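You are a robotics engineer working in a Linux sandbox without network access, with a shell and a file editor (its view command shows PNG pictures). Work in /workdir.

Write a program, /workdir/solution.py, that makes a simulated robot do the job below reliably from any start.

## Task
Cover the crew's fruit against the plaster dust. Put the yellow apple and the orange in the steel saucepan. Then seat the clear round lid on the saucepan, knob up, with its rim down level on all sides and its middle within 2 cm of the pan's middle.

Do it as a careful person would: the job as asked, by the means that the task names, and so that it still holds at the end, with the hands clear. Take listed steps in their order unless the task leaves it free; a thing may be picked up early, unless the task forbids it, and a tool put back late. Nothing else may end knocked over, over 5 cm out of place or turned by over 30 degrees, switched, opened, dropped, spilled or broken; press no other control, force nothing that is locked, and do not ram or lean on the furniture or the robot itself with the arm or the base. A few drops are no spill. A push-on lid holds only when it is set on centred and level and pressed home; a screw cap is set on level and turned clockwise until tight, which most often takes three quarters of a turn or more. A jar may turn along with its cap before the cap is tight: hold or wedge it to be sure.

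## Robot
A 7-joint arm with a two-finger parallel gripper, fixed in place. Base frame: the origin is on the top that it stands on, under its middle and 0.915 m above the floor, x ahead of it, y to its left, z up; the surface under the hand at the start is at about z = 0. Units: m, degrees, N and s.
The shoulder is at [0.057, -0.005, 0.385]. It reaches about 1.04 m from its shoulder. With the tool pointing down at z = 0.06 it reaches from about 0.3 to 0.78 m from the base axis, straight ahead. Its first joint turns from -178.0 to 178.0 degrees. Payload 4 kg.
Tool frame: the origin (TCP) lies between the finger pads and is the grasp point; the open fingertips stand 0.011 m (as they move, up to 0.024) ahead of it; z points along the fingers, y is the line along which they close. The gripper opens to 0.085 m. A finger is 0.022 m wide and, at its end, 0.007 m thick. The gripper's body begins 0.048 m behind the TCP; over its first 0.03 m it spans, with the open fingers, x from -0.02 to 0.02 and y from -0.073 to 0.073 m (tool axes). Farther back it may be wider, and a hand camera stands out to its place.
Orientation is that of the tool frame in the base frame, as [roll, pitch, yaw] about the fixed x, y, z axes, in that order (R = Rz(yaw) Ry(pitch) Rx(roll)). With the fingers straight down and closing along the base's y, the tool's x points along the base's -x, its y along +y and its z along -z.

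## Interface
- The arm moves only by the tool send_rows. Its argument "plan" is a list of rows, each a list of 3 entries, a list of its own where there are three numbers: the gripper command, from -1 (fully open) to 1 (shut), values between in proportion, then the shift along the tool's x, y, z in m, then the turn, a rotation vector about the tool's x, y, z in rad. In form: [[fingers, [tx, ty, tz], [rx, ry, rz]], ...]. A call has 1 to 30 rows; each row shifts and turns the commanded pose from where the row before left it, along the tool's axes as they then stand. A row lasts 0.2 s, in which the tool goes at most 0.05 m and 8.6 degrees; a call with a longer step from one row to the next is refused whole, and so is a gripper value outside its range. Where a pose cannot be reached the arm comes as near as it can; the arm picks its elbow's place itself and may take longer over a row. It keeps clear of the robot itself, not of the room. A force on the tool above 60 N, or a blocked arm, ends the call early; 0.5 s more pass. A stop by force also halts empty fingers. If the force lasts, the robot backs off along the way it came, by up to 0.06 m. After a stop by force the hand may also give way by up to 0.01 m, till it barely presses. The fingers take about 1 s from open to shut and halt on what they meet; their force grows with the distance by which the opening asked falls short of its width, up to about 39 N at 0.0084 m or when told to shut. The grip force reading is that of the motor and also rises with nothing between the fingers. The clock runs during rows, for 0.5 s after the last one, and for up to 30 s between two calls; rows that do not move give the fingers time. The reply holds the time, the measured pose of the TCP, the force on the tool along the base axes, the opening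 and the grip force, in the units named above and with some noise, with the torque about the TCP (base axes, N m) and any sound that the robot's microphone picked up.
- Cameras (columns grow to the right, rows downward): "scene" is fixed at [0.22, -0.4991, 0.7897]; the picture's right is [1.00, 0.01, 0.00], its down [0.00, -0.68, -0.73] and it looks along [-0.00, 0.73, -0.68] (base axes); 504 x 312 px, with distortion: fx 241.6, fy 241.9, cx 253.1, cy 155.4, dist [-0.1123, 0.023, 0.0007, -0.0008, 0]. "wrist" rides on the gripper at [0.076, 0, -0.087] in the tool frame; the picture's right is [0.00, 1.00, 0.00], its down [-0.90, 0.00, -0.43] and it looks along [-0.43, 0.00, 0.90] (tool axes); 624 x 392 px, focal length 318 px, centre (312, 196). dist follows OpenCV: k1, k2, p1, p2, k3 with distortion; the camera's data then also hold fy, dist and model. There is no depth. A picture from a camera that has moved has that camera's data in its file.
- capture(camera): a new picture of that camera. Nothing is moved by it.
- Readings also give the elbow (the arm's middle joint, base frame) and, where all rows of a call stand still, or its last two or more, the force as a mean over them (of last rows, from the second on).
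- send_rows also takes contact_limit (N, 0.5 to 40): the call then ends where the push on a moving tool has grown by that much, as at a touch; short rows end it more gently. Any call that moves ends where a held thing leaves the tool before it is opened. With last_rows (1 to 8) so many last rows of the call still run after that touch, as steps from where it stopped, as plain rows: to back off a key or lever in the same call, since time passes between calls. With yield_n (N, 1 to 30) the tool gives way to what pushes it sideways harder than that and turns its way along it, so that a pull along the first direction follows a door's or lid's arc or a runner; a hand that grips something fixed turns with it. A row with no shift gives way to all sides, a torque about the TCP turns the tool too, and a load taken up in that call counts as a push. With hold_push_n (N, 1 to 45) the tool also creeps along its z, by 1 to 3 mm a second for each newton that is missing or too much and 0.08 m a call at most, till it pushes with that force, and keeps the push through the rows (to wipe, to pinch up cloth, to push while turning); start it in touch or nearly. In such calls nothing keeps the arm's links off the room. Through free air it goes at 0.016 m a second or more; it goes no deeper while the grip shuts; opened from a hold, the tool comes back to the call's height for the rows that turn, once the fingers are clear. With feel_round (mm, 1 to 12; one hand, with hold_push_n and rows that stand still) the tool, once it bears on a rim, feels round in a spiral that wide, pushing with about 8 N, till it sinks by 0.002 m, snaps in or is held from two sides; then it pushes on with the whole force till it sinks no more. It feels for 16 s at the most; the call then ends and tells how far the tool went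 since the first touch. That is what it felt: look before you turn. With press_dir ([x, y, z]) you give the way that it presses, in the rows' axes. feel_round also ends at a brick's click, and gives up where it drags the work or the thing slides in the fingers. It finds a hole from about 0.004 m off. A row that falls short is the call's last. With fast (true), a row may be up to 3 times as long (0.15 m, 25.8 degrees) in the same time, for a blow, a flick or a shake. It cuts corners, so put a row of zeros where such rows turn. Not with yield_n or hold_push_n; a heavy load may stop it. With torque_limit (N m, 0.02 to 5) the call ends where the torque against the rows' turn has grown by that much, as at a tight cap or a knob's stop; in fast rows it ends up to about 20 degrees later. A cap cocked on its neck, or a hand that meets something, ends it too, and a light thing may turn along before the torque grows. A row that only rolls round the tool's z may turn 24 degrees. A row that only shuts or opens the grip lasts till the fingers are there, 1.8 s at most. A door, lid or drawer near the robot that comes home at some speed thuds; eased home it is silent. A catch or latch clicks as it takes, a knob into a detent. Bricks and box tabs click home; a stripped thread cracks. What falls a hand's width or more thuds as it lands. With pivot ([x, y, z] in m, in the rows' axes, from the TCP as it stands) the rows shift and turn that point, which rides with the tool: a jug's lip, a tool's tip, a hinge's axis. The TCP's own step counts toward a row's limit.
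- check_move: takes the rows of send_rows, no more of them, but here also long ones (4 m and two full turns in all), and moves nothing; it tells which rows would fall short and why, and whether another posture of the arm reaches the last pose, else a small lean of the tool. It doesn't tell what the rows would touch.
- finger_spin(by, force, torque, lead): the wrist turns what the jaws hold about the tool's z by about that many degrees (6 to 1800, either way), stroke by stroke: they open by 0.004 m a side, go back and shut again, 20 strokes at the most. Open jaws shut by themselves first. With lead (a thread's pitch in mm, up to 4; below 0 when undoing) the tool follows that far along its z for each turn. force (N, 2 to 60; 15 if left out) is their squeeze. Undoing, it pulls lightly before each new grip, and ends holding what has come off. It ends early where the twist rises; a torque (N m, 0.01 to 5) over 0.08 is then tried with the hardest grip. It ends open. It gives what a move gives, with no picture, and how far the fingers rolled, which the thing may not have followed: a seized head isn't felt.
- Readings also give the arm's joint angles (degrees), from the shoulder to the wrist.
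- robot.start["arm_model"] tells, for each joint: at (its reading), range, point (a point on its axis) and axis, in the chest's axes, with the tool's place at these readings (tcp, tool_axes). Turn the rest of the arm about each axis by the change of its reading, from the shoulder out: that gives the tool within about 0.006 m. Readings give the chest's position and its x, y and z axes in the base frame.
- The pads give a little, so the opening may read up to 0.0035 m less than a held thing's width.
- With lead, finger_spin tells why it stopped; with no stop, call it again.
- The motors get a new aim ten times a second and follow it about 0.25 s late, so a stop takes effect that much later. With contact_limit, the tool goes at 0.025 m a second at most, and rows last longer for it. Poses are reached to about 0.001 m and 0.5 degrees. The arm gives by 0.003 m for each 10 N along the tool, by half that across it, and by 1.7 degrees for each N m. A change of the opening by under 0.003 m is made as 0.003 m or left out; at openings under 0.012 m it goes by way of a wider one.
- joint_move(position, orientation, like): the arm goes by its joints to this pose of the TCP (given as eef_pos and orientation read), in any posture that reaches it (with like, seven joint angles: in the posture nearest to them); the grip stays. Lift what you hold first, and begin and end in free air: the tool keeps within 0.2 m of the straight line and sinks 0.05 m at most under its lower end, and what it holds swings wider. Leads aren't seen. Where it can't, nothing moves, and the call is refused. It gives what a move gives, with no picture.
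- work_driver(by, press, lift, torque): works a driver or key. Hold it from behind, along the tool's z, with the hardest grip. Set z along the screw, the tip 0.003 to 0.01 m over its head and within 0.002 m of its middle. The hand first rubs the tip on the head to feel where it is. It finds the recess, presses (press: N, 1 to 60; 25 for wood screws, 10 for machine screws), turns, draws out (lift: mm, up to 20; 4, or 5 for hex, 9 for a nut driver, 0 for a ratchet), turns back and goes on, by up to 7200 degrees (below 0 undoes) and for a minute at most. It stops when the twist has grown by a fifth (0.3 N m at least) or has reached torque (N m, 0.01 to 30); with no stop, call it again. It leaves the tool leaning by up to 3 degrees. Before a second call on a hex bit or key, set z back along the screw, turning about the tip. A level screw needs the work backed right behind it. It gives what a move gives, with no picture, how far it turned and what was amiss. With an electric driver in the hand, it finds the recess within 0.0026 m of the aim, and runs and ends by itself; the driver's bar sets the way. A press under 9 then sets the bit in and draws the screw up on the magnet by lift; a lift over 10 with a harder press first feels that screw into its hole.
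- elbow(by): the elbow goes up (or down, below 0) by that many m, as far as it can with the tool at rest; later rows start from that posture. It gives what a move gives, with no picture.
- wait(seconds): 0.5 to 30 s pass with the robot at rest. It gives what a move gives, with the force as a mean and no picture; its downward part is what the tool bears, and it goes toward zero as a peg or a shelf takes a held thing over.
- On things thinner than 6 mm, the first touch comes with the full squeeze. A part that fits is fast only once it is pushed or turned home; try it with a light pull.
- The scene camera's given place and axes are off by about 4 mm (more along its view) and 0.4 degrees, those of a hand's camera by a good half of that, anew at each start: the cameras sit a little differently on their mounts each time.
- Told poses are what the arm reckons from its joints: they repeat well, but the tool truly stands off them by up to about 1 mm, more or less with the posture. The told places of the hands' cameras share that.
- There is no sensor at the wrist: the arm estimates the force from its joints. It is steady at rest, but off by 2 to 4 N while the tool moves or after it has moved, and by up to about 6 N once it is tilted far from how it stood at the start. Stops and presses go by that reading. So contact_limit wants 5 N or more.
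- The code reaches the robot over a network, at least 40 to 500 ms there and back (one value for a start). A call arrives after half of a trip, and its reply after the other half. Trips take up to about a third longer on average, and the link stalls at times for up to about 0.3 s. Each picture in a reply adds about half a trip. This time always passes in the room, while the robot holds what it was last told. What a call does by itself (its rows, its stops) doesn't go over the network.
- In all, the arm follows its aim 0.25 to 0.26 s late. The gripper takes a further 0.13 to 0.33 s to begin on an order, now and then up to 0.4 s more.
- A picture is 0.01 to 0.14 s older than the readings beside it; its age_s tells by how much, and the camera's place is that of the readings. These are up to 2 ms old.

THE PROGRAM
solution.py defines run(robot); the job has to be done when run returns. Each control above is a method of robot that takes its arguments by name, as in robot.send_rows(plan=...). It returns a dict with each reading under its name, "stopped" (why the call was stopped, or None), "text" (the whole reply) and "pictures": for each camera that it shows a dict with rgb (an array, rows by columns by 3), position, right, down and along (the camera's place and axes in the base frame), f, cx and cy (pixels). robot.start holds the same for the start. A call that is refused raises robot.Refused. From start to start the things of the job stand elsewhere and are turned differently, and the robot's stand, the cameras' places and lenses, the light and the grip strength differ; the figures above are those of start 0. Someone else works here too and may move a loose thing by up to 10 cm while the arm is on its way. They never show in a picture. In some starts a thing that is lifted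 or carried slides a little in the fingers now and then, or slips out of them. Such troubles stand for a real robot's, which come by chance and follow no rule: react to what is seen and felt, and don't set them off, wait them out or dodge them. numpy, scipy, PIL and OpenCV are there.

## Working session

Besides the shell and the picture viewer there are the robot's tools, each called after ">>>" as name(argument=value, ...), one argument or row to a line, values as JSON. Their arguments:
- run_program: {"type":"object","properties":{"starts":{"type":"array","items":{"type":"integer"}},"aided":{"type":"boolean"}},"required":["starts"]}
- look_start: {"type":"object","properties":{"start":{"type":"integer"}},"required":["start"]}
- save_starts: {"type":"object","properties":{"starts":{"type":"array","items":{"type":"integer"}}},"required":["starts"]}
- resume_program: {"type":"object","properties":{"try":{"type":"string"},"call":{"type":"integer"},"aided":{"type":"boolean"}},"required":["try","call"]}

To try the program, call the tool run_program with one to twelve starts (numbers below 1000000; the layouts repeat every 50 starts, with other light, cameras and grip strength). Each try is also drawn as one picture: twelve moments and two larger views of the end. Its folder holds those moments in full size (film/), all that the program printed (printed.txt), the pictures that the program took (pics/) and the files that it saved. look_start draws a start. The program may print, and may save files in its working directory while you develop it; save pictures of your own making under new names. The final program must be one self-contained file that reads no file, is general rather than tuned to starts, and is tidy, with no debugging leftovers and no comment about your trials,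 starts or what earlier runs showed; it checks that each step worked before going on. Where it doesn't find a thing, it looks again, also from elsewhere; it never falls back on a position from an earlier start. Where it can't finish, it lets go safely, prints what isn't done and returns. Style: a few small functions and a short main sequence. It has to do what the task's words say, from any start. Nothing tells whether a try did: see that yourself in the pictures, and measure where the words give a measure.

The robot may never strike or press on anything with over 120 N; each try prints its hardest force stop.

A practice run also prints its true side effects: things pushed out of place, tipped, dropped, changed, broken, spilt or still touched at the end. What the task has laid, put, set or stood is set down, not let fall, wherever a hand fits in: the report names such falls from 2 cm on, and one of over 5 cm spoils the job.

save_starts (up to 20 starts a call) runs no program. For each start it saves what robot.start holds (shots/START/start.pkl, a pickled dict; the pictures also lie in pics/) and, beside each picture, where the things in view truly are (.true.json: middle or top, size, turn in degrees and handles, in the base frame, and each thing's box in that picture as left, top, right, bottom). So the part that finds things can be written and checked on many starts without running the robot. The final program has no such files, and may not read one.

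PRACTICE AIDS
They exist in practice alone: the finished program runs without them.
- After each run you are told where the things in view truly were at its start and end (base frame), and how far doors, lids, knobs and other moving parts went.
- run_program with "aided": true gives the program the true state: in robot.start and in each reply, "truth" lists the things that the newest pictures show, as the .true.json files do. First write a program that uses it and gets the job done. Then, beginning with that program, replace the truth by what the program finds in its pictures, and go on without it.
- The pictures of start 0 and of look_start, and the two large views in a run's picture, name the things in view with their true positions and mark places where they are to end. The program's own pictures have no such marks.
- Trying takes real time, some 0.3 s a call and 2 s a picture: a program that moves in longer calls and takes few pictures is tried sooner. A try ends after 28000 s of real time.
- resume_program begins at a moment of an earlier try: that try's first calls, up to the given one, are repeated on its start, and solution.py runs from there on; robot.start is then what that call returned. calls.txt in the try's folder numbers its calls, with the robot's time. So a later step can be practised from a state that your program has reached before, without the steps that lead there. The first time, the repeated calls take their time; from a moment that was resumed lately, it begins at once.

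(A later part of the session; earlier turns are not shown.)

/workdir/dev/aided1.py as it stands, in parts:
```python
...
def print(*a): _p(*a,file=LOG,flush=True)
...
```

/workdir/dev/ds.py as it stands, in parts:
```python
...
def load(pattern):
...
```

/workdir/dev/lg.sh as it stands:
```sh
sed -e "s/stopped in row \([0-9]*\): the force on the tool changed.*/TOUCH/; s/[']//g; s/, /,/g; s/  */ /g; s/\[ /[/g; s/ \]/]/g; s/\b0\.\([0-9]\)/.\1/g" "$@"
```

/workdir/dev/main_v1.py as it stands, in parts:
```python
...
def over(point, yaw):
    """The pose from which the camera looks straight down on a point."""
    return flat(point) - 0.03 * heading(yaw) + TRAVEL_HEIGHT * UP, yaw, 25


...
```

>>> run_program(
  starts=[3,16,17,18,19,21,22,23],
  aided=true,
)

```text
start 3: the program ran to its end; ended at 174 s after 115 calls; force stops 0; side effects: none; picture: runs/015_start3/film.png
truly, at the start (base frame, m): apple middle [0.791, 0.072, 0.033], turned 99.0 degrees; saucepan top [0.4, 0.0, 0.005], turned 0.0 degrees; orange middle [0.871, -0.057, 0.036], turned 99.0 degrees; saucepan lid middle [0.64, 0.02, 0.029], turned 180.0 degrees; cordless driver chuck middle [0.496, -0.23, 0.19], turned to -0.0 degrees (shut 0.0, open 360.0); saucepan middle [0.483, 0.0, 0.049], turned 0.0 degrees; cordless driver direction switch middle [0.388, -0.23, 0.222], slid to 0.0 (shut 0.0, open 0.012); cordless driver middle [0.409, -0.23, 0.131], turned -90.0 degrees; nine-volt battery middle [0.515, -0.15, 0.023], turned -90.0 degrees; battery tester button middle [0.6, -0.16, 0.027], slid to -0.0 (shut 0.0, open 0.003); nine-volt battery middle [0.515, -0.205, 0.023], turned -90.0 degrees; battery tester middle [0.6, -0.2, 0.014], turned 180.0 degrees;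 monoxide alarm test button middle [0.74, -0.182, 0.039], slid to -0.0 (shut 0.0, open 0.003)
truly, at the end (base frame, m): apple middle [0.399, 0.038, 0.038], turned -176.0 degrees; orange middle [0.397, -0.04, 0.041], turned 12.0 degrees; saucepan lid middle [0.4, -0.001, 0.115], turned -180.0 degrees; saucepan middle [0.483, 0.0, 0.049], turned 0.0 degrees; cordless driver direction switch middle [0.388, -0.23, 0.222], slid to 0.0 (shut 0.0, open 0.012); cordless driver chuck middle [0.496, -0.23, 0.19], turned to -0.0 degrees (shut 0.0, open 360.0); cordless driver middle [0.409, -0.23, 0.131], turned -90.0 degrees; cordless driver trigger middle [0.43, -0.23, 0.142], slid to -0.0 (shut 0.0, open 0.007); cordless drill middle [0.23, -0.209, 0.131], turned 180.0 degrees; nine-volt battery middle [0.515, -0.15, 0.023], turned -90.0 degrees; nine-volt battery middle [0.515, -0.205, 0.023], turned -90.0 degrees; battery pack middle [0.414, -0.23, 0.023], turned -90.0 degrees; battery tester button middle [0.6, -0.16, 0.027], slid to -0.0 (shut 0.0, open 0.003); cordless drill chuck middle [0.23, -0.298, 0.19], turned to -0.0 degrees (shut 0.0, open 360.0); battery pack middle [0.23, -0.214, 0.023], turned 180.0 degrees; battery tester middle [0.6, -0.2, 0.014], turned 180.0 degrees
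truly, parts that move: cordless driver chuck turns from 0 (shut) to 360 (open) degrees: -0 at the start, -0 to -0 on the way, -0 at the end; cordless driver direction switch slides from 0 (shut) to 12 (open) mm: 0 at the start, 0 to 0 on the way, 0 at the end; battery tester button slides from 0 (shut) to 3 (open) mm: -0 at the start, -0 to -0 on the way, -0 at the end; monoxide alarm test button slides from 0 (shut) to 3 (open) mm: -0 at the start, -0 to -0 on the way, -0 at the end; cordless driver trigger slides from 0 (shut) to 7 (open) mm: -0 at the start, -0 to -0 on the way, -0 at the end; smoke alarm test button slides from 0 (shut) to 3 (open) mm: -0 at the start, -0 to -0 on the way, -0 at the end; work light head turns from 0 (shut) to 60 (open) degrees: 0 at the start, 0 to 0 on the way, 0 at the end; cordless drill chuck turns from 0 (shut) to 360 (open) degrees: -0 at the start, -0 to -0 on the way, -0 at the end
Done: the apple and the orange are in the saucepan, and the lid is seated on it.

start 16: the program ran to its end; ended at 262 s after 171 calls; force stops 0; side effects: none; picture: runs/015_start16/film.png
truly, at the start (base frame, m): apple middle [0.848, 0.067, 0.033], turned -4.0 degrees; saucepan top [0.4, 0.0, 0.005], turned 0.0 degrees; orange middle [0.987, -0.033, 0.036], turned -87.0 degrees; saucepan lid middle [0.64, 0.02, 0.029], turned 180.0 degrees; cordless driver direction switch middle [0.388, -0.23, 0.222], slid to 0.0 (shut 0.0, open 0.012); cordless driver chuck middle [0.496, -0.23, 0.19], turned to -0.0 degrees (shut 0.0, open 360.0); cordless driver middle [0.409, -0.23, 0.131], turned -90.0 degrees; cordless driver trigger middle [0.43, -0.23, 0.142], slid to -0.0 (shut 0.0, open 0.007); cordless drill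 middle [0.23, -0.209, 0.131], turned 180.0 degrees; battery pack middle [0.414, -0.23, 0.023], turned -90.0 degrees; nine-volt battery middle [0.515, -0.26, 0.023], turned -90.0 degrees; loose hinge screw middle [0.505, -0.375, 0.036], slid to 0.0002 (shut 0.0, open 0.014); nine-volt battery middle [0.515, -0.205, 0.023], turned -90.0 degrees; nine-volt battery middle [0.515, -0.15, 0.023], turned -90.0 degrees; battery tester button middle [0.6, -0.16, 0.027], slid to -0.0 (shut 0.0, open 0.003); battery tester middle [0.6, -0.2, 0.014], turned 180.0 degrees
truly, at the end (base frame, m): apple middle [0.401, 0.038, 0.038], turned 81.0 degrees; orange middle [0.397, -0.042, 0.043], turned -179.0 degrees; saucepan lid middle [0.4, -0.002, 0.116], turned 179.0 degrees; saucepan middle [0.484, -0.001, 0.049], turned 0.0 degrees; cordless driver direction switch middle [0.388, -0.23, 0.222], slid to 0.0 (shut 0.0, open 0.012); cordless drill direction switch middle [0.23, -0.188, 0.222], slid to 0.0 (shut 0.0, open 0.012); cordless driver chuck middle [0.496, -0.23, 0.19], turned to -0.0 degrees (shut 0.0, open 360.0); cordless driver middle [0.409, -0.23, 0.131], turned -90.0 degrees; cordless driver trigger middle [0.43, -0.23, 0.142], slid to -0.0 (shut 0.0, open 0.007); cordless drill middle [0.23, -0.209, 0.131], turned 180.0 degrees; nine-volt battery middle [0.515, -0.15, 0.023], turned -90.0 degrees; battery pack middle [0.414, -0.23, 0.023], turned -90.0 degrees; nine-volt battery middle [0.515, -0.205, 0.023], turned -90.0 degrees; battery tester button middle [0.6, -0.16, 0.027], slid to -0.0 (shut 0.0, open 0.003); battery pack middle [0.23, -0.214, 0.023], turned 180.0 degrees; nine-volt battery middle [0.515, -0.26, 0.023], turned -90.0 degrees
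truly, parts that move: cordless driver direction switch slides from 0 (shut) to 12 (open) mm: 0 at the start, 0 to 0 on the way, 0 at the end; cordless driver chuck turns from 0 (shut) to 360 (open) degrees: -0 at the start, -0 to -0 on the way, -0 at the end; cordless driver trigger slides from 0 (shut) to 7 (open) mm: -0 at the start, -0 to -0 on the way, -0 at the end; loose hinge screw slides from 0 (shut) to 14 (open) mm: 0.2 at the start, 0.2 to 0.2 on the way, 0.2 at the end; battery tester button slides from 0 (shut) to 3 (open) mm: -0 at the start, -0 to -0 on the way, -0 at the end; monoxide alarm test button slides from 0 (shut) to 3 (open) mm: -0 at the start, -0 to -0 on the way, -0 at the end; smoke alarm test button slides from 0 (shut) to 3 (open) mm: -0 at the start, -0 to -0 on the way, -0 at the end; work light head turns from 0 (shut) to 60 (open) degrees: 0 at the start, 0 to 0 on the way, 0 at the end
Setback: the lid slipped out.
Setback: the lid is not where it was.
Done: the apple and the orange are in the saucepan, and the lid is seated on it.

start 17: the program ran to its end; ended at 190 s after 115 calls; force stops 0; side effects: none; picture: runs/015_start17/film.png
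truly, at the start (base frame, m): apple middle [0.924, 0.093, 0.033], turned -9.0 degrees; saucepan top [0.4, 0.0, 0.005], turned 0.0 degrees; orange middle [0.913, -0.047, 0.036], turned -54.0 degrees; saucepan lid middle [0.64, 0.02, 0.029], turned 180.0 degrees; cordless driver chuck middle [0.496, -0.23, 0.19], turned to -0.0 degrees (shut 0.0, open 360.0); saucepan middle [0.483, 0.0, 0.049], turned 0.0 degrees; cordless driver trigger middle [0.43, -0.23, 0.142], slid to -0.0 (shut 0.0, open 0.007); cordless driver middle [0.409, -0.23, 0.131], turned -90.0 degrees; nine-volt battery middle [0.515, -0.15, 0.023], turned -90.0 degrees; battery tester button middle [0.6, -0.16, 0.027], slid to -0.0 (shut 0.0, open 0.003); cordless drill direction switch middle [0.23, -0.188, 0.222], slid to 0.0 (shut 0.0, open 0.012); nine-volt battery middle [0.515, -0.205, 0.023], turned -90.0 degrees; battery tester middle [0.6, -0.2, 0.014], turned 180.0 degrees; monoxide alarm test button middle [0.74, -0.182, 0.039], slid to -0.0 (shut 0.0, open 0.003)
truly, at the end (base frame, m): apple middle [0.399, -0.037, 0.038], turned -107.0 degrees; orange middle [0.4, 0.039, 0.041], turned 39.0 degrees; saucepan lid middle [0.4, -0.001, 0.115], turned 180.0 degrees; saucepan middle [0.483, 0.0, 0.049], turned 0.0 degrees; cordless driver direction switch middle [0.388, -0.23, 0.222], slid to 0.0 (shut 0.0, open 0.012); cordless drill direction switch middle [0.23, -0.188, 0.222], slid to 0.0 (shut 0.0, open 0.012); cordless driver chuck middle [0.496, -0.23, 0.19], turned to -0.0 degrees (shut 0.0, open 360.0); cordless driver middle [0.409, -0.23, 0.131], turned -90.0 degrees; cordless driver trigger middle [0.43, -0.23, 0.142], slid to -0.0 (shut 0.0, open 0.007); cordless drill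 middle [0.23, -0.209, 0.131], turned 180.0 degrees; nine-volt battery middle [0.515, -0.15, 0.023], turned -90.0 degrees; nine-volt battery middle [0.515, -0.205, 0.023], turned -90.0 degrees; battery pack middle [0.414, -0.23, 0.023], turned -90.0 degrees; battery tester button middle [0.6, -0.16, 0.027], slid to -0.0 (shut 0.0, open 0.003); cordless drill chuck middle [0.23, -0.298, 0.19], turned to -0.0 degrees (shut 0.0, open 360.0); battery pack middle [0.23, -0.214, 0.023], turned 180.0 degrees
truly, parts that move: cordless driver chuck turns from 0 (shut) to 360 (open) degrees: -0 at the start, -0 to -0 on the way, -0 at the end; cordless driver trigger slides from 0 (shut) to 7 (open) mm: -0 at the start, -0 to -0 on the way, -0 at the end; battery tester button slides from 0 (shut) to 3 (open) mm: -0 at the start, -0 to -0 on the way, -0 at the end; cordless drill direction switch slides from 0 (shut) to 12 (open) mm: 0 at the start, 0 to 0 on the way, 0 at the end; monoxide alarm test button slides from 0 (shut) to 3 (open) mm: -0 at the start, -0 to -0 on the way, -0 at the end; cordless driver direction switch slides from 0 (shut) to 12 (open) mm: 0 at the start, 0 to 0 on the way, 0 at the end; cordless drill chuck turns from 0 (shut) to 360 (open) degrees: -0 at the start, -0 to -0 on the way, -0 at the end; smoke alarm test button slides from 0 (shut) to 3 (open) mm: -0 at the start, -0 to -0 on the way, -0 at the end
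Done: the apple and the orange are in the saucepan, and the lid is seated on it.

start 18: the program ran to its end; ended at 186 s after 115 calls; force stops 0; side effects: none; picture: runs/015_start18/film.png
truly, at the start (base frame, m): apple middle [0.866, -0.037, 0.033], turned -158.0 degrees; saucepan top [0.4, 0.0, 0.005], turned 0.0 degrees; orange middle [0.983, -0.038, 0.036], turned -36.0 degrees; saucepan lid middle [0.64, 0.02, 0.029], turned 180.0 degrees; saucepan middle [0.483, 0.0, 0.049], turned 0.0 degrees; cordless driver chuck middle [0.496, -0.23, 0.19], turned to -0.0 degrees (shut 0.0, open 360.0); cordless driver middle [0.409, -0.23, 0.131], turned -90.0 degrees; cordless driver trigger middle [0.43, -0.23, 0.142], slid to -0.0 (shut 0.0, open 0.007)
truly, at the end (base frame, m): apple middle [0.398, 0.04, 0.038], turned -65.0 degrees; orange middle [0.4, -0.033, 0.042], turned -122.0 degrees; saucepan lid middle [0.4, 0.0, 0.115], turned -180.0 degrees; saucepan middle [0.483, 0.0, 0.049], turned 0.0 degrees; cordless driver direction switch middle [0.388, -0.23, 0.222], slid to 0.0 (shut 0.0, open 0.012); cordless driver chuck middle [0.496, -0.23, 0.19], turned to -0.0 degrees (shut 0.0, open 360.0); cordless driver middle [0.409, -0.23, 0.131], turned -90.0 degrees; cordless driver trigger middle [0.43, -0.23, 0.142], slid to -0.0 (shut 0.0, open 0.007); cordless drill middle [0.23, -0.209, 0.131], turned 180.0 degrees; nine-volt battery middle [0.515, -0.15, 0.023], turned -90.0 degrees; nine-volt battery middle [0.515, -0.205, 0.023], turned -90.0 degrees; battery pack middle [0.414, -0.23, 0.023], turned -90.0 degrees; battery tester button middle [0.6, -0.16, 0.027], slid to -0.0 (shut 0.0, open 0.003); cordless drill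 chuck middle [0.23, -0.298, 0.19], turned to -0.0 degrees (shut 0.0, open 360.0); battery pack middle [0.23, -0.214, 0.023], turned 180.0 degrees; battery tester middle [0.6, -0.2, 0.014], turned 180.0 degrees
truly, parts that move: cordless driver chuck turns from 0 (shut) to 360 (open) degrees: -0 at the start, -0 to -0 on the way, -0 at the end; cordless driver trigger slides from 0 (shut) to 7 (open) mm: -0 at the start, -0 to -0 on the way, -0 at the end; battery tester button slides from 0 (shut) to 3 (open) mm: -0 at the start, -0 to -0 on the way, -0 at the end; cordless driver direction switch slides from 0 (shut) to 12 (open) mm: 0 at the start, 0 to 0 on the way, 0 at the end; cordless drill chuck turns from 0 (shut) to 360 (open) degrees: -0 at the start, -0 to -0 on the way, -0 at the end; monoxide alarm test button slides from 0 (shut) to 3 (open) mm: -0 at the start, -0 to -0 on the way, -0 at the end; smoke alarm test button slides from 0 (shut) to 3 (open) mm: -0 at the start, -0 to -0 on the way, -0 at the end; work light head turns from 0 (shut) to 60 (open) degrees: 0 at the start, 0 to 0 on the way, 0 at the end
Done: the apple and the orange are in the saucepan, and the lid is seated on it.

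start 19: the program ran to its end; ended at 218 s after 115 calls; force stops 0; side effects: none; picture: runs/015_start19/film.png
truly, at the start (base frame, m): apple middle [0.922, 0.073, 0.033], turned 17.0 degrees; saucepan top [0.4, 0.0, 0.005], turned 0.0 degrees; orange middle [0.881, -0.067, 0.036], turned -56.0 degrees; saucepan lid middle [0.64, 0.02, 0.029], turned 180.0 degrees; cordless driver chuck middle [0.496, -0.23, 0.19], turned to -0.0 degrees (shut 0.0, open 360.0); cordless driver trigger middle [0.43, -0.23, 0.142], slid to -0.0 (shut 0.0, open 0.007); cordless driver middle [0.409, -0.23, 0.131], turned -90.0 degrees; cordless drill direction switch middle [0.23, -0.188, 0.222], slid to 0.0 (shut 0.0, open 0.012); cordless drill chuck middle [0.23, -0.298, 0.19], turned to -0.0 degrees (shut 0.0, open 360.0); nine-volt battery middle [0.515, -0.26, 0.023], turned -90.0 degrees; nine-volt battery middle [0.515, -0.205, 0.023], turned -90.0 degrees; battery pack middle [0.414, -0.23, 0.023], turned -90.0 degrees; nine-volt battery middle [0.515, -0.15, 0.023], turned -90.0 degrees; cordless drill middle [0.23, -0.209, 0.131], turned 180.0 degrees; loose hinge screw middle [0.505, -0.375, 0.036], slid to 0.0002 (shut 0.0, open 0.014); battery tester button middle [0.6, -0.16, 0.027], slid to -0.0 (shut 0.0, open 0.003)
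truly, at the end (base frame, m): apple middle [0.394, -0.04, 0.038], turned -84.0 degrees; orange middle [0.403, 0.04, 0.041], turned 35.0 degrees; saucepan lid middle [0.401, -0.001, 0.116], turned 177.0 degrees; saucepan middle [0.483, 0.0, 0.049], turned 0.0 degrees; cordless driver direction switch middle [0.388, -0.23, 0.222], slid to 0.0 (shut 0.0, open 0.012); cordless drill direction switch middle [0.23, -0.188, 0.222], slid to 0.0 (shut 0.0, open 0.012); cordless driver chuck middle [0.496, -0.23, 0.19], turned to -0.0 degrees (shut 0.0, open 360.0); cordless driver middle [0.409, -0.23, 0.131], turned -90.0 degrees; cordless driver trigger middle [0.43, -0.23, 0.142], slid to -0.0 (shut 0.0, open 0.007); cordless drill middle [0.23, -0.209, 0.131], turned 180.0 degrees; nine-volt battery middle [0.515, -0.15, 0.023], turned -90.0 degrees; nine-volt battery middle [0.515, -0.205, 0.023], turned -90.0 degrees; battery pack middle [0.414, -0.23, 0.023], turned -90.0 degrees; battery tester button middle [0.6, -0.16, 0.027], slid to -0.0 (shut 0.0, open 0.003); cordless drill chuck middle [0.23, -0.298, 0.19], turned to -0.0 degrees (shut 0.0, open 360.0); battery pack middle [0.23, -0.214, 0.023], turned 180.0 degrees
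truly, parts that move: cordless driver chuck turns from 0 (shut) to 360 (open) degrees: -0 at the start, -0 to -0 on the way, -0 at the end; cordless driver trigger slides from 0 (shut) to 7 (open) mm: -0 at the start, -0 to -0 on the way, -0 at the end; cordless drill direction switch slides from 0 (shut) to 12 (open) mm: 0 at the start, 0 to 0 on the way, 0 at the end; cordless drill chuck turns from 0 (shut) to 360 (open) degrees: -0 at the start, -0 to -0 on the way, -0 at the end; loose hinge screw slides from 0 (shut) to 14 (open) mm: 0.2 at the start, 0.2 to 0.2 on the way, 0.2 at the end; battery tester button slides from 0 (shut) to 3 (open) mm: -0 at the start, -0 to -0 on the way, -0 at the end; cordless driver direction switch slides from 0 (shut) to 12 (open) mm: 0 at the start, 0 to 0 on the way, 0 at the end; monoxide alarm test button slides from 0 (shut) to 3 (open) mm: -0 at the start, -0 to -0 on the way, -0 at the end
Done: the apple and the orange are in the saucepan, and the lid is seated on it.

start 21: the program ran to its end; ended at 197 s after 135 calls; force stops 0; side effects: none; picture: runs/015_start21/film.png
truly, at the start (base frame, m): apple middle [0.867, -0.061, 0.033], turned 44.0 degrees; saucepan top [0.4, 0.0, 0.005], turned 0.0 degrees; orange middle [0.916, 0.056, 0.036], turned -9.0 degrees; saucepan lid middle [0.64, 0.02, 0.029], turned 180.0 degrees; cordless driver chuck middle [0.496, -0.23, 0.19], turned to -0.0 degrees (shut 0.0, open 360.0); cordless driver trigger middle [0.43, -0.23, 0.142], slid to -0.0 (shut 0.0, open 0.007); cordless driver middle [0.409, -0.23, 0.131], turned -90.0 degrees; nine-volt battery middle [0.515, -0.15, 0.023], turned -90.0 degrees; battery tester button middle [0.6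, -0.16, 0.027], slid to -0.0 (shut 0.0, open 0.003); saucepan middle [0.483, 0.0, 0.049], turned 0.0 degrees; nine-volt battery middle [0.515, -0.205, 0.023], turned -90.0 degrees; battery tester middle [0.6, -0.2, 0.014], turned 180.0 degrees; cordless drill middle [0.23, -0.209, 0.131], turned 180.0 degrees; nine-volt battery middle [0.515, -0.26, 0.023], turned -90.0 degrees; battery pack middle [0.414, -0.23, 0.023], turned -90.0 degrees; monoxide alarm test button middle [0.74, -0.182, 0.039], slid to -0.0 (shut 0.0, open 0.003)
truly, at the end (base frame, m): apple middle [0.399, 0.037, 0.038], turned 139.0 degrees; orange middle [0.4, -0.039, 0.041], turned -104.0 degrees; saucepan lid middle [0.401, 0.0, 0.115], turned -178.0 degrees; saucepan middle [0.483, 0.0, 0.049], turned 0.0 degrees; cordless driver direction switch middle [0.388, -0.23, 0.222], slid to 0.0 (shut 0.0, open 0.012); cordless driver chuck middle [0.496, -0.23, 0.19], turned to -0.0 degrees (shut 0.0, open 360.0); cordless driver middle [0.409, -0.23, 0.131], turned -90.0 degrees; cordless driver trigger middle [0.43, -0.23, 0.142], slid to -0.0 (shut 0.0, open 0.007); cordless drill middle [0.23, -0.209, 0.131], turned 180.0 degrees; nine-volt battery middle [0.515, -0.15, 0.023], turned -90.0 degrees; nine-volt battery middle [0.515, -0.205, 0.023], turned -90.0 degrees; battery pack middle [0.414, -0.23, 0.023], turned -90.0 degrees; battery tester button middle [0.6, -0.16, 0.027], slid to -0.0 (shut 0.0, open 0.003); cordless drill chuck middle [0.23, -0.298, 0.19], turned to -0.0 degrees (shut 0.0, open 360.0); battery pack middle [0.23, -0.214, 0.023], turned 180.0 degrees; battery tester middle [0.6, -0.2, 0.014], turned 180.0 degrees
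truly, parts that move: cordless driver chuck turns from 0 (shut) to 360 (open) degrees: -0 at the start, -0 to -0 on the way, -0 at the end; cordless driver trigger slides from 0 (shut) to 7 (open) mm: -0 at the start, -0 to -0 on the way, -0 at the end; battery tester button slides from 0 (shut) to 3 (open) mm: -0 at the start, -0 to -0 on the way, -0 at the end; monoxide alarm test button slides from 0 (shut) to 3 (open) mm: -0 at the start, -0 to -0 on the way, -0 at the end; cordless driver direction switch slides from 0 (shut) to 12 (open) mm: 0 at the start, 0 to 0 on the way, 0 at the end; cordless drill chuck turns from 0 (shut) to 360 (open) degrees: -0 at the start, -0 to -0 on the way, -0 at the end; smoke alarm test button slides from 0 (shut) to 3 (open) mm: -0 at the start, -0 to -0 on the way, -0 at the end; work light head turns from 0 (shut) to 60 (open) degrees: 0 at the start, 0 to 0 on the way, 0 at the end
Setback: the lid is not where it was.
Done: the apple and the orange are in the saucepan, and the lid is seated on it.

start 22: the program ran to its end; ended at 279 s after 168 calls; force stops 0; side effects: saucepan lid broken; driver was pushed out of place; saucepan lid was dropped, not set down; picture: runs/015_start22/film.png
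truly, at the start (base frame, m): apple middle [0.883, 0.094, 0.033], turned -50.0 degrees; saucepan top [0.4, 0.0, 0.005], turned 0.0 degrees; orange middle [0.946, -0.067, 0.036], turned -89.0 degrees; saucepan lid middle [0.64, 0.02, 0.029], turned -180.0 degrees
truly, at the end (base frame, m): apple middle [0.399, 0.039, 0.038], turned 33.0 degrees; orange middle [0.398, -0.038, 0.041], turned -176.0 degrees; saucepan lid middle [-110.597, -8.722, -60.916], turned -172.0 degrees
truly, parts that move: cordless driver chuck turns from 0 (shut) to 360 (open) degrees: -0 at the start, -0 to 10.1 on the way, 10.1 at the end; cordless driver direction switch slides from 0 (shut) to 12 (open) mm: 0 at the start, 0 to 0 on the way, 0 at the end; cordless drill direction switch slides from 0 (shut) to 12 (open) mm: 0 at the start, 0 to 0 on the way, 0 at the end; cordless driver trigger slides from 0 (shut) to 7 (open) mm: -0 at the start, -0 to -0 on the way, -0 at the end; battery tester button slides from 0 (shut) to 3 (open) mm: -0 at the start, -0 to -0 on the way, -0 at the end; cordless drill chuck turns from 0 (shut) to 360 (open) degrees: -0 at the start, -0 to -0 on the way, -0 at the end; monoxide alarm test button slides from 0 (shut) to 3 (open) mm: -0 at the start, -0 to -0 on the way, -0 at the end; smoke alarm test button slides from 0 (shut) to 3 (open) mm: -0 at the start, -0 to -0 on the way, -0 at the end
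Setback: the lid slipped out.
Setback: the lid is not where it was.
Not done: the lid is not seated on the saucepan (the lid is nowhere to be seen).

start 23: the program ran to its end; ended at 205 s after 115 calls; force stops 0; side effects: none; picture: runs/015_start23/film.png
truly, at the start (base frame, m): apple middle [0.828, -0.004, 0.033], turned 2.0 degrees; saucepan top [0.4, 0.0, 0.005], turned 0.0 degrees; orange middle [0.946, 0.122, 0.036], turned -3.0 degrees; saucepan lid middle [0.64, 0.02, 0.029], turned 180.0 degrees; cordless driver direction switch middle [0.388, -0.23, 0.222], slid to 0.0 (shut 0.0, open 0.012); cordless driver chuck middle [0.496, -0.23, 0.19], turned to -0.0 degrees (shut 0.0, open 360.0); cordless driver middle [0.409, -0.23, 0.131], turned -90.0 degrees; cordless driver trigger middle [0.43, -0.23, 0.142], slid to -0.0 (shut 0.0, open 0.007); cordless drill chuck middle [0.23, -0.298, 0.19], turned to -0.0 degrees (shut 0.0, open 360.0); cordless drill middle [0.23, -0.209, 0.131], turned 180.0 degrees; nine-volt battery middle [0.515, -0.15, 0.023], turned -90.0 degrees; battery pack middle [0.414, -0.23, 0.023], turned -90.0 degrees; nine-volt battery middle [0.515, -0.205, 0.023], turned -90.0 degrees; saucepan middle [0.483, 0.0, 0.049], turned 0.0 degrees; nine-volt battery middle [0.515, -0.26, 0.023], turned -90.0 degrees; battery tester button middle [0.6, -0.16, 0.027], slid to -0.0 (shut 0.0, open 0.003)
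truly, at the end (base frame, m): apple middle [0.401, 0.036, 0.038], turned 92.0 degrees; orange middle [0.397, -0.038, 0.042], turned -104.0 degrees; saucepan lid middle [0.401, -0.001, 0.115], turned -180.0 degrees; saucepan middle [0.483, 0.0, 0.049], turned 0.0 degrees; cordless driver direction switch middle [0.388, -0.23, 0.222], slid to 0.0 (shut 0.0, open 0.012); cordless driver chuck middle [0.496, -0.23, 0.19], turned to -0.0 degrees (shut 0.0, open 360.0); cordless driver middle [0.409, -0.23, 0.131], turned -90.0 degrees; cordless driver trigger middle [0.43, -0.23, 0.142], slid to -0.0 (shut 0.0, open 0.007); cordless drill middle [0.23, -0.209, 0.131], turned 180.0 degrees; nine-volt battery middle [0.515, -0.15, 0.023], turned -90.0 degrees; nine-volt battery middle [0.515, -0.205, 0.023], turned -90.0 degrees; battery pack middle [0.414, -0.23, 0.023], turned -90.0 degrees; battery tester button middle [0.6, -0.16, 0.027], slid to -0.0 (shut 0.0, open 0.003); cordless drill chuck middle [0.23, -0.298, 0.19], turned to -0.0 degrees (shut 0.0, open 360.0); battery pack middle [0.23, -0.214, 0.023], turned 180.0 degrees; battery tester middle [0.6, -0.2, 0.014], turned 180.0 degrees
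truly, parts that move: cordless driver direction switch slides from 0 (shut) to 12 (open) mm: 0 at the start, 0 to 0 on the way, 0 at the end; cordless driver chuck turns from 0 (shut) to 360 (open) degrees: -0 at the start, -0 to -0 on the way, -0 at the end; cordless driver trigger slides from 0 (shut) to 7 (open) mm: -0 at the start, -0 to -0 on the way, -0 at the end; cordless drill chuck turns from 0 (shut) to 360 (open) degrees: -0 at the start, -0 to -0 on the way, -0 at the end; battery tester button slides from 0 (shut) to 3 (open) mm: -0 at the start, -0 to -0 on the way, -0 at the end; monoxide alarm test button slides from 0 (shut) to 3 (open) mm: -0 at the start, -0 to -0 on the way, -0 at the end; smoke alarm test button slides from 0 (shut) to 3 (open) mm: -0 at the start, -0 to -0 on the way, -0 at the end
Done: the apple and the orange are in the saucepan, and the lid is seated on it.
```

```bash
cd /workdir
bash dev/lg.sh runs/015_start22/log.txt | sed -n '/take_lid>open_to send.* o .04/,$p' | grep -vE " wait |see_fruit|see_pan " | sed -e 's/ple\[.*nge[^ ]* //' -e 's/search>look_from/s/' | cut -c1-150 | head -70
```

```text
79 take_lid>open_to send [.6399,.0239,.0582] F [1.3,.2,2.1] o .0409 20.3 [20 65 9 71 24 53 60] t 136.7 
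81 lift_lid>move_lid>go send [.6393,.0262,.0607] F [.3,-1.3,-4.2] o .0409 20.5 [21 65 8 71 24 54 59] t 138.5 
 cap 19 lid[.64,.023,.032]
 = follow_lid Lid c=[.6397 .0231 .0317] tilt .3 [.22]
84 lift_lid>move_lid>go send [.6397,.0396,.0777] F [.5,-.2,-2.9] o .0409 21.1 [18 62 5 72 22 53 63] t 140.9 
 cap 20 lid[.64,.038,.049]5
 = follow_lid Lid c=[.6399 .039 .0482] tilt 5.1 [.2]
87 lift_lid>move_lid>go send [.6381,.0546,.1057] F [-1.4,-2.2,-2.9] o .0409 20.9 [17 58 4 73 19 54 65] t 143.2 
 cap 21 lid[.639,.056,.077]9
 = follow_lid Lid c=[.6388 .0561 .0762] tilt 9.0 [.14]
90 lift_lid>move_lid>go send [.6381,.1067,.1311] F [-.2,-.5,-2.1] o .0409 20.7 [21 58 3 69 18 60 62] t 145.8 
 cap 22 lid[.639,.107,.099]7
 = follow_lid Lid c=[.6383 .1074 .0986] tilt 7.1 [.17]
93 lift_lid>move_lid>go send [.6385,.1133,.1834] F [-1.3,-.9,-3.7] o .0409 20.7 [26 57 6 63 20 72 61] t 148.3 
 cap 23 lid[.639,.11,.152]
 = follow_lid Lid c=[.6386 .1106 .151] tilt .1 [.17]
96 centre_lid>hover>carry_over>move_lid>go send [.4206,.0128,.1838] F [-.9,.4,-1.3] o .0 7.5 [30 33 11 118 28 42 48] t 151.8 stopped in row 9: the hel
 cap 24 lid[-110.597,-8.722,-60.916]94
SETBACK the lid slipped out
99 attempt>let_go>open_to send [.4205,.0127,.1837] F [1.1,.3,-.2] o .0851 .0 [30 33 11 118 28 42 48] t 154.9 
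101 survey_pan>s>rise>go send [.4204,.0131,.3002] F [-.8,-.2,-.7] o .0851 .1 [28 20 8 110 25 61 57] t 157.4 
102 survey_pan>s join [.3992,-.0293,.3002] F [-.2,-2.5,-1.7] o .0851 .0 [-34 19 -11 111 -22 62 126] t 161.6 
 cap 25 lid[-110.597,-8.722,-60.916]94
 = see_pan_centre [.399 -.0005 0.] [.35,.35,.11,.11]
105 find_lid>s join [.4233,-.0022,.2998] F [-.8,-1.8,-1.2] o .0851 .0 [-16 16 -14 110 -2 54 90] t 165.6 
 cap 26 lid[-110.597,-8.722,-60.916]94
 = see_lid None [.12,.11,.11]
 = see_lid Lid c=[.3883 -.3117 .0552] tilt 36.9 [.26,.2,.14]
 = choose ([.389 -.3272 .079],yaw 51 tilt -1)
108 take_lid>open_to send [.4231,-.0024,.3008] F [.7,-1.6,-.5] o .0644 .0 [-16 16 -14 110 -2 54 90] t 169.2 
110 take_lid>go send [.4239,-.3539,.1849] F [-.7,-1.2,-1.9] o .0641 .1 [-42 56 3 63 0 83 94] t 172.9 
 cap 27 lid[-110.597,-8.722,-60.916]94
 = follow_lid None [.1]
SETBACK the lid is not where it was
113 attempt>let_go>open_to send [.4242,-.3536,.1854] F [-.4,-.1,-1.8] o .0851 .1 [-42 56 3 63 0 83 94] t 175.6 
115 survey_pan>s>rise>go send [.4241,-.3539,.3005] F [.0,-3.7,-1.7] o .0851 .1 [-42 49 3 55 1 98 94] t 178.0 
116 survey_pan>s join [.3988,-.0301,.3009] F [-.3,-3.7,-2.1] o .0851 .1 [-36 19 -14 111 -21 62 124] t 181.3 
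 cap 28 lid[-110.597,-8.722,-60.916]94
 = see_pan_centre [.3987 -.0005 0.] [.36,.36,.11,.11]
119 find_lid>s join [.414,-.3218,.2998] F [.2,-2.1,-1.0] o .0851 .0 [-54 29 -13 89 2 62 88] t 185.3 
 cap 29 lid[-110.597,-8.722,-60.916]94
 = see_lid None [.09,.07,.03]
 = see_lid None [.16,.12,.05]
122 find_lid>s join [.3864,-.3506,.3002] F [-.2,-1.5,-1.7] o .0851 .0 [-40 28 6 89 3 63 -90] t 197.4 
 cap 30 lid[-110.597,-8.722,-60.916]94
 = see_lid None [.1,.08,.03]
 = see_lid None [.13,.11,.06]
125 find_lid>s join [.4997,-.0014,.4] F [1.5,-3.0,-.6] o .0851 .1 [-23 4 -24 110 3 42 -2] t 204.9 
 cap 31 lid[-110.597,-8.722,-60.916]94
 = see_lid None [.13,.08,.07]
 = see_lid None [.17,.13,.12]
128 find_lid>s join [.6602,-.0014,.3602] F [-.4,-1.4,-.1] o .0851 .1 [10 20 14 108 -26 12 24] t 209.5 
 cap 32 lid[-110.597,-8.722,-60.916]94
 = see_lid None [.09,.07,.04]
 = see_lid None [.16,.12,.07]
131 find_lid>s join [.4679,-.1659,.4004] F [-.3,-1.8,.4] o .0851 .2 [-37 3 -15 110 1 42 0] t 214.5 
 cap 33 lid[-110.597,-8.722,-60.916]94
 = see_lid None [.12,.09,.04]
 = see_lid None [.18,.12,.04]
134 find_lid>s join [.6161,-.2257,.3601] F [-1.2,-.8,-.1] o .0851 .2 [-12 20 13 108 -27 12 25] t 219.0 
 cap 34 lid[-110.597,-8.722,-60.916]94
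 = see_lid None [.12,.1,.07]
 = see_lid None [.19,.16,.09]
137 find_lid>s join [.4681,.1645,.4005] F [.8,-2.9,-.8] o .0851 .0 [6 3 -17 110 2 42 -1] t 223.6 
 cap 35 lid[-110.597,-8.722,-60.916]94
 = see_lid None [.11,.1,.06]
 = see_lid None [.17,.15,.12]
140 find_lid>s join [.6166,.224,.3601] F [.6,-2.5,-.6] o .0851 .1 [12 21 -12 107 24 12 -22] t 228.1 
 cap 36 lid[-110.597,-8.722,-60.916]94
 = see_lid None [.13,.11,.07]
```

View /workdir/runs/015_start22/film.png

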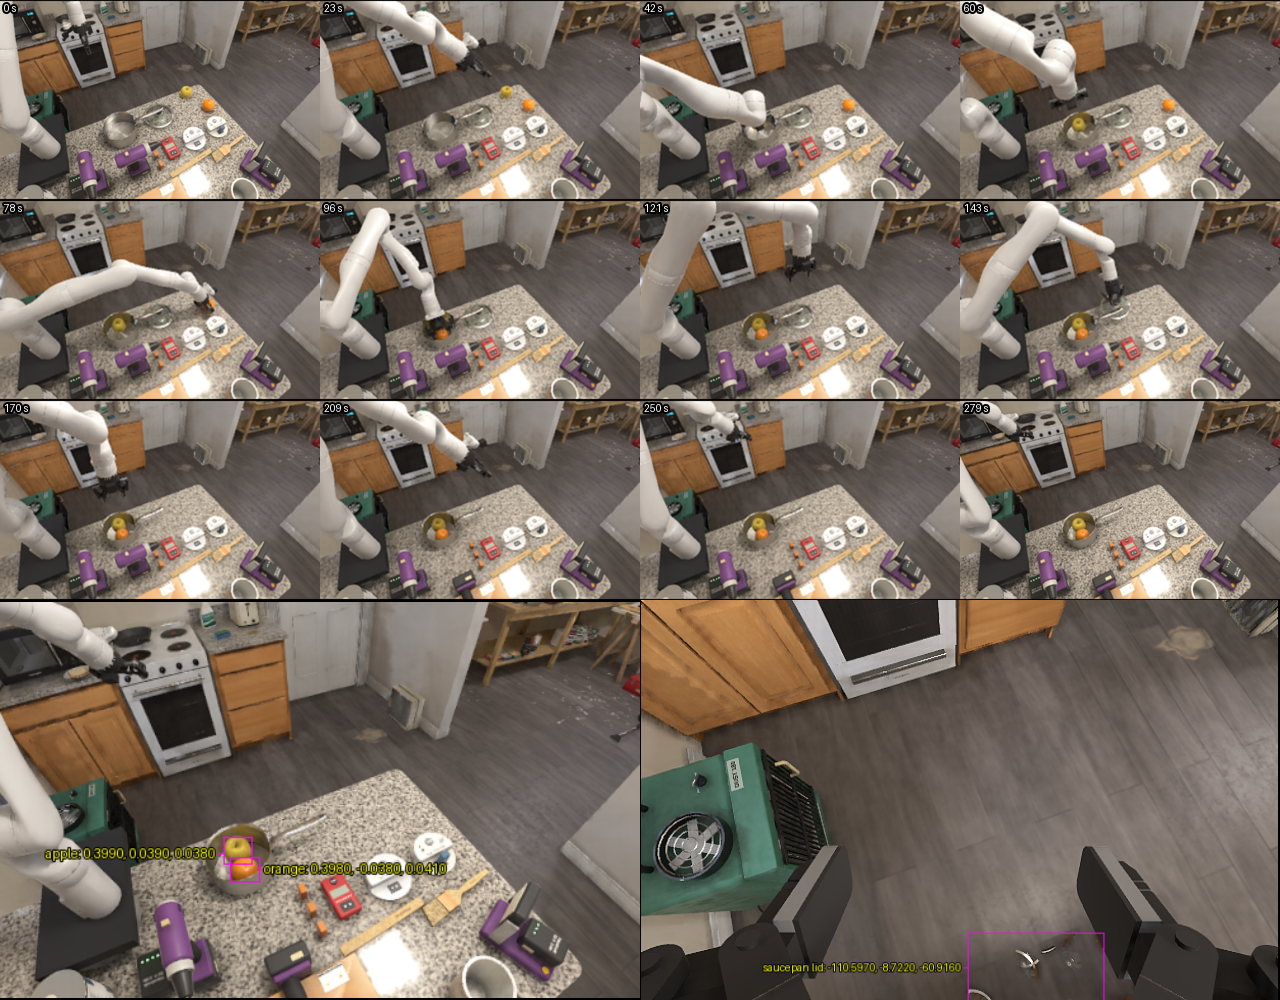

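```bash
cd /workdir
cat > dev/sl.py <<'E'
import sys,re,glob,pickle,numpy as np
from scipy.spatial.transform import Rotation
for d in sys.argv[1:]:
    caps=sorted(glob.glob(d+'/cap*.pkl'),key=lambda f:int(re.findall(r'cap(\d+)',f)[0])); out=[]; prev=None; n=0
    for f in caps:
        x=pickle.load(open(f,'rb')); r=x['r']; t=[t for t in x['truth'] if t['name']=='saucepan lid']
        if not t: continue
        t=t[0]; held=r['grasp_force']>8 and .03<r['opening']<.05
        if held:
            R=Rotation.from_euler('xyz',r['orientation'],degrees=True).as_matrix(); k=np.array(t['handles'][0]); l=R.T@(k-np.array(r['eef_pos']))*1000
            if prev is None: t0=r['t']; out.append('| grip %.0fN (%.0f,%.0f)'%(r['grasp_force'],l[0],l[2]))
            elif np.linalg.norm(l-prev)>2.2: out.append('slid>(%.0f,%.0f)@z%.3f,y%.2f'%(l[0],l[2],t['centre'][2]-.029,t['centre'][1]))
            prev=l; last=t['centre']
        else:
            if r['opening']<.031 and r['eef_pos'][2]<.25: out.append('OUT %s>%s'%(last if prev is not None else '',t['centre']))
            prev=None
    if any('slid' in o or 'OUT' in o for o in out): print(d[5:],*out)
E
python3 dev/sl.py runs/00[789]_* runs/01[0125]_* | cut -c1-330
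```

```text
007_start11 | grip 28N (0,7) slid>(4,12)@z0.115,y-0.00
007_start12 OUT >[0.435, -0.378, 0.029] OUT >[0.435, -0.378, 0.029] OUT >[0.435, -0.378, 0.029] OUT >[0.435, -0.378, 0.029] OUT >[0.435, -0.378, 0.029] OUT >[0.435, -0.378, 0.029] OUT >[0.435, -0.378, 0.029]
007_start16 | grip 21N (0,7) slid>(3,10)@z0.117,y-0.00
007_start2 | grip 24N (1,7) OUT [0.719, 0.079, 0.044]>[0.725, 0.082, 0.029] OUT >[0.725, 0.082, 0.029] OUT >[0.725, 0.082, 0.029] OUT >[0.725, 0.082, 0.029]
007_start3 | grip 37N (-0,7) slid>(4,10)@z0.117,y-0.00
007_start7 | grip 32N (-0,7) slid>(1,8)@z0.012,y0.08 OUT [0.719, 0.08, 0.041]>[0.724, 0.083, 0.029] OUT >[0.724, 0.083, 0.029] OUT >[0.724, 0.083, 0.029] OUT >[0.724, 0.083, 0.029]
008_start2 | grip 24N (2,7) slid>(3,23)@z0.000,y0.07 slid>(2,28)@z0.090,y-0.01
008_start5 | grip 39N (-1,8) slid>(2,10)@z0.116,y-0.00
008_start7 | grip 32N (-1,7) slid>(-1,11)@z0.009,y0.08
012_start16 | grip 21N (-0,6) OUT [0.64, 0.019, 0.033]>[0.639, 0.085, 0.029] | grip 21N (-0,7) slid>(3,9)@z0.118,y0.11 slid>(7,11)@z0.118,y-0.00
012_start3 | grip 37N (-0,6) OUT [0.64, 0.018, 0.031]>[0.639, 0.052, 0.029] | grip 39N (-1,7) OUT [0.639, 0.052, 0.032]>[0.638, 0.103, 0.029] | grip 37N (-1,6)
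012_start5 | grip 39N (-0,7) slid>(4,12)@z0.115,y0.00
012_start6 | grip 31N (-1,7) OUT [0.725, -0.084, 0.06]>[0.722, -0.08, 0.029] | grip 31N (-2,7) slid>(2,11)@z0.118,y-0.08
015_start16 | grip 21N (-1,7) OUT [0.64, 0.037, 0.048]>[0.634, 0.048, 0.029] | grip 21N (-1,6)
015_start19 | grip 21N (0,7) slid>(2,10)@z0.016,y0.04
015_start22 | grip 21N (-0,6) slid>(1,9)@z0.070,y0.11 OUT [0.639, 0.11, 0.152]>[-110.597, -8.722, -60.916]
```

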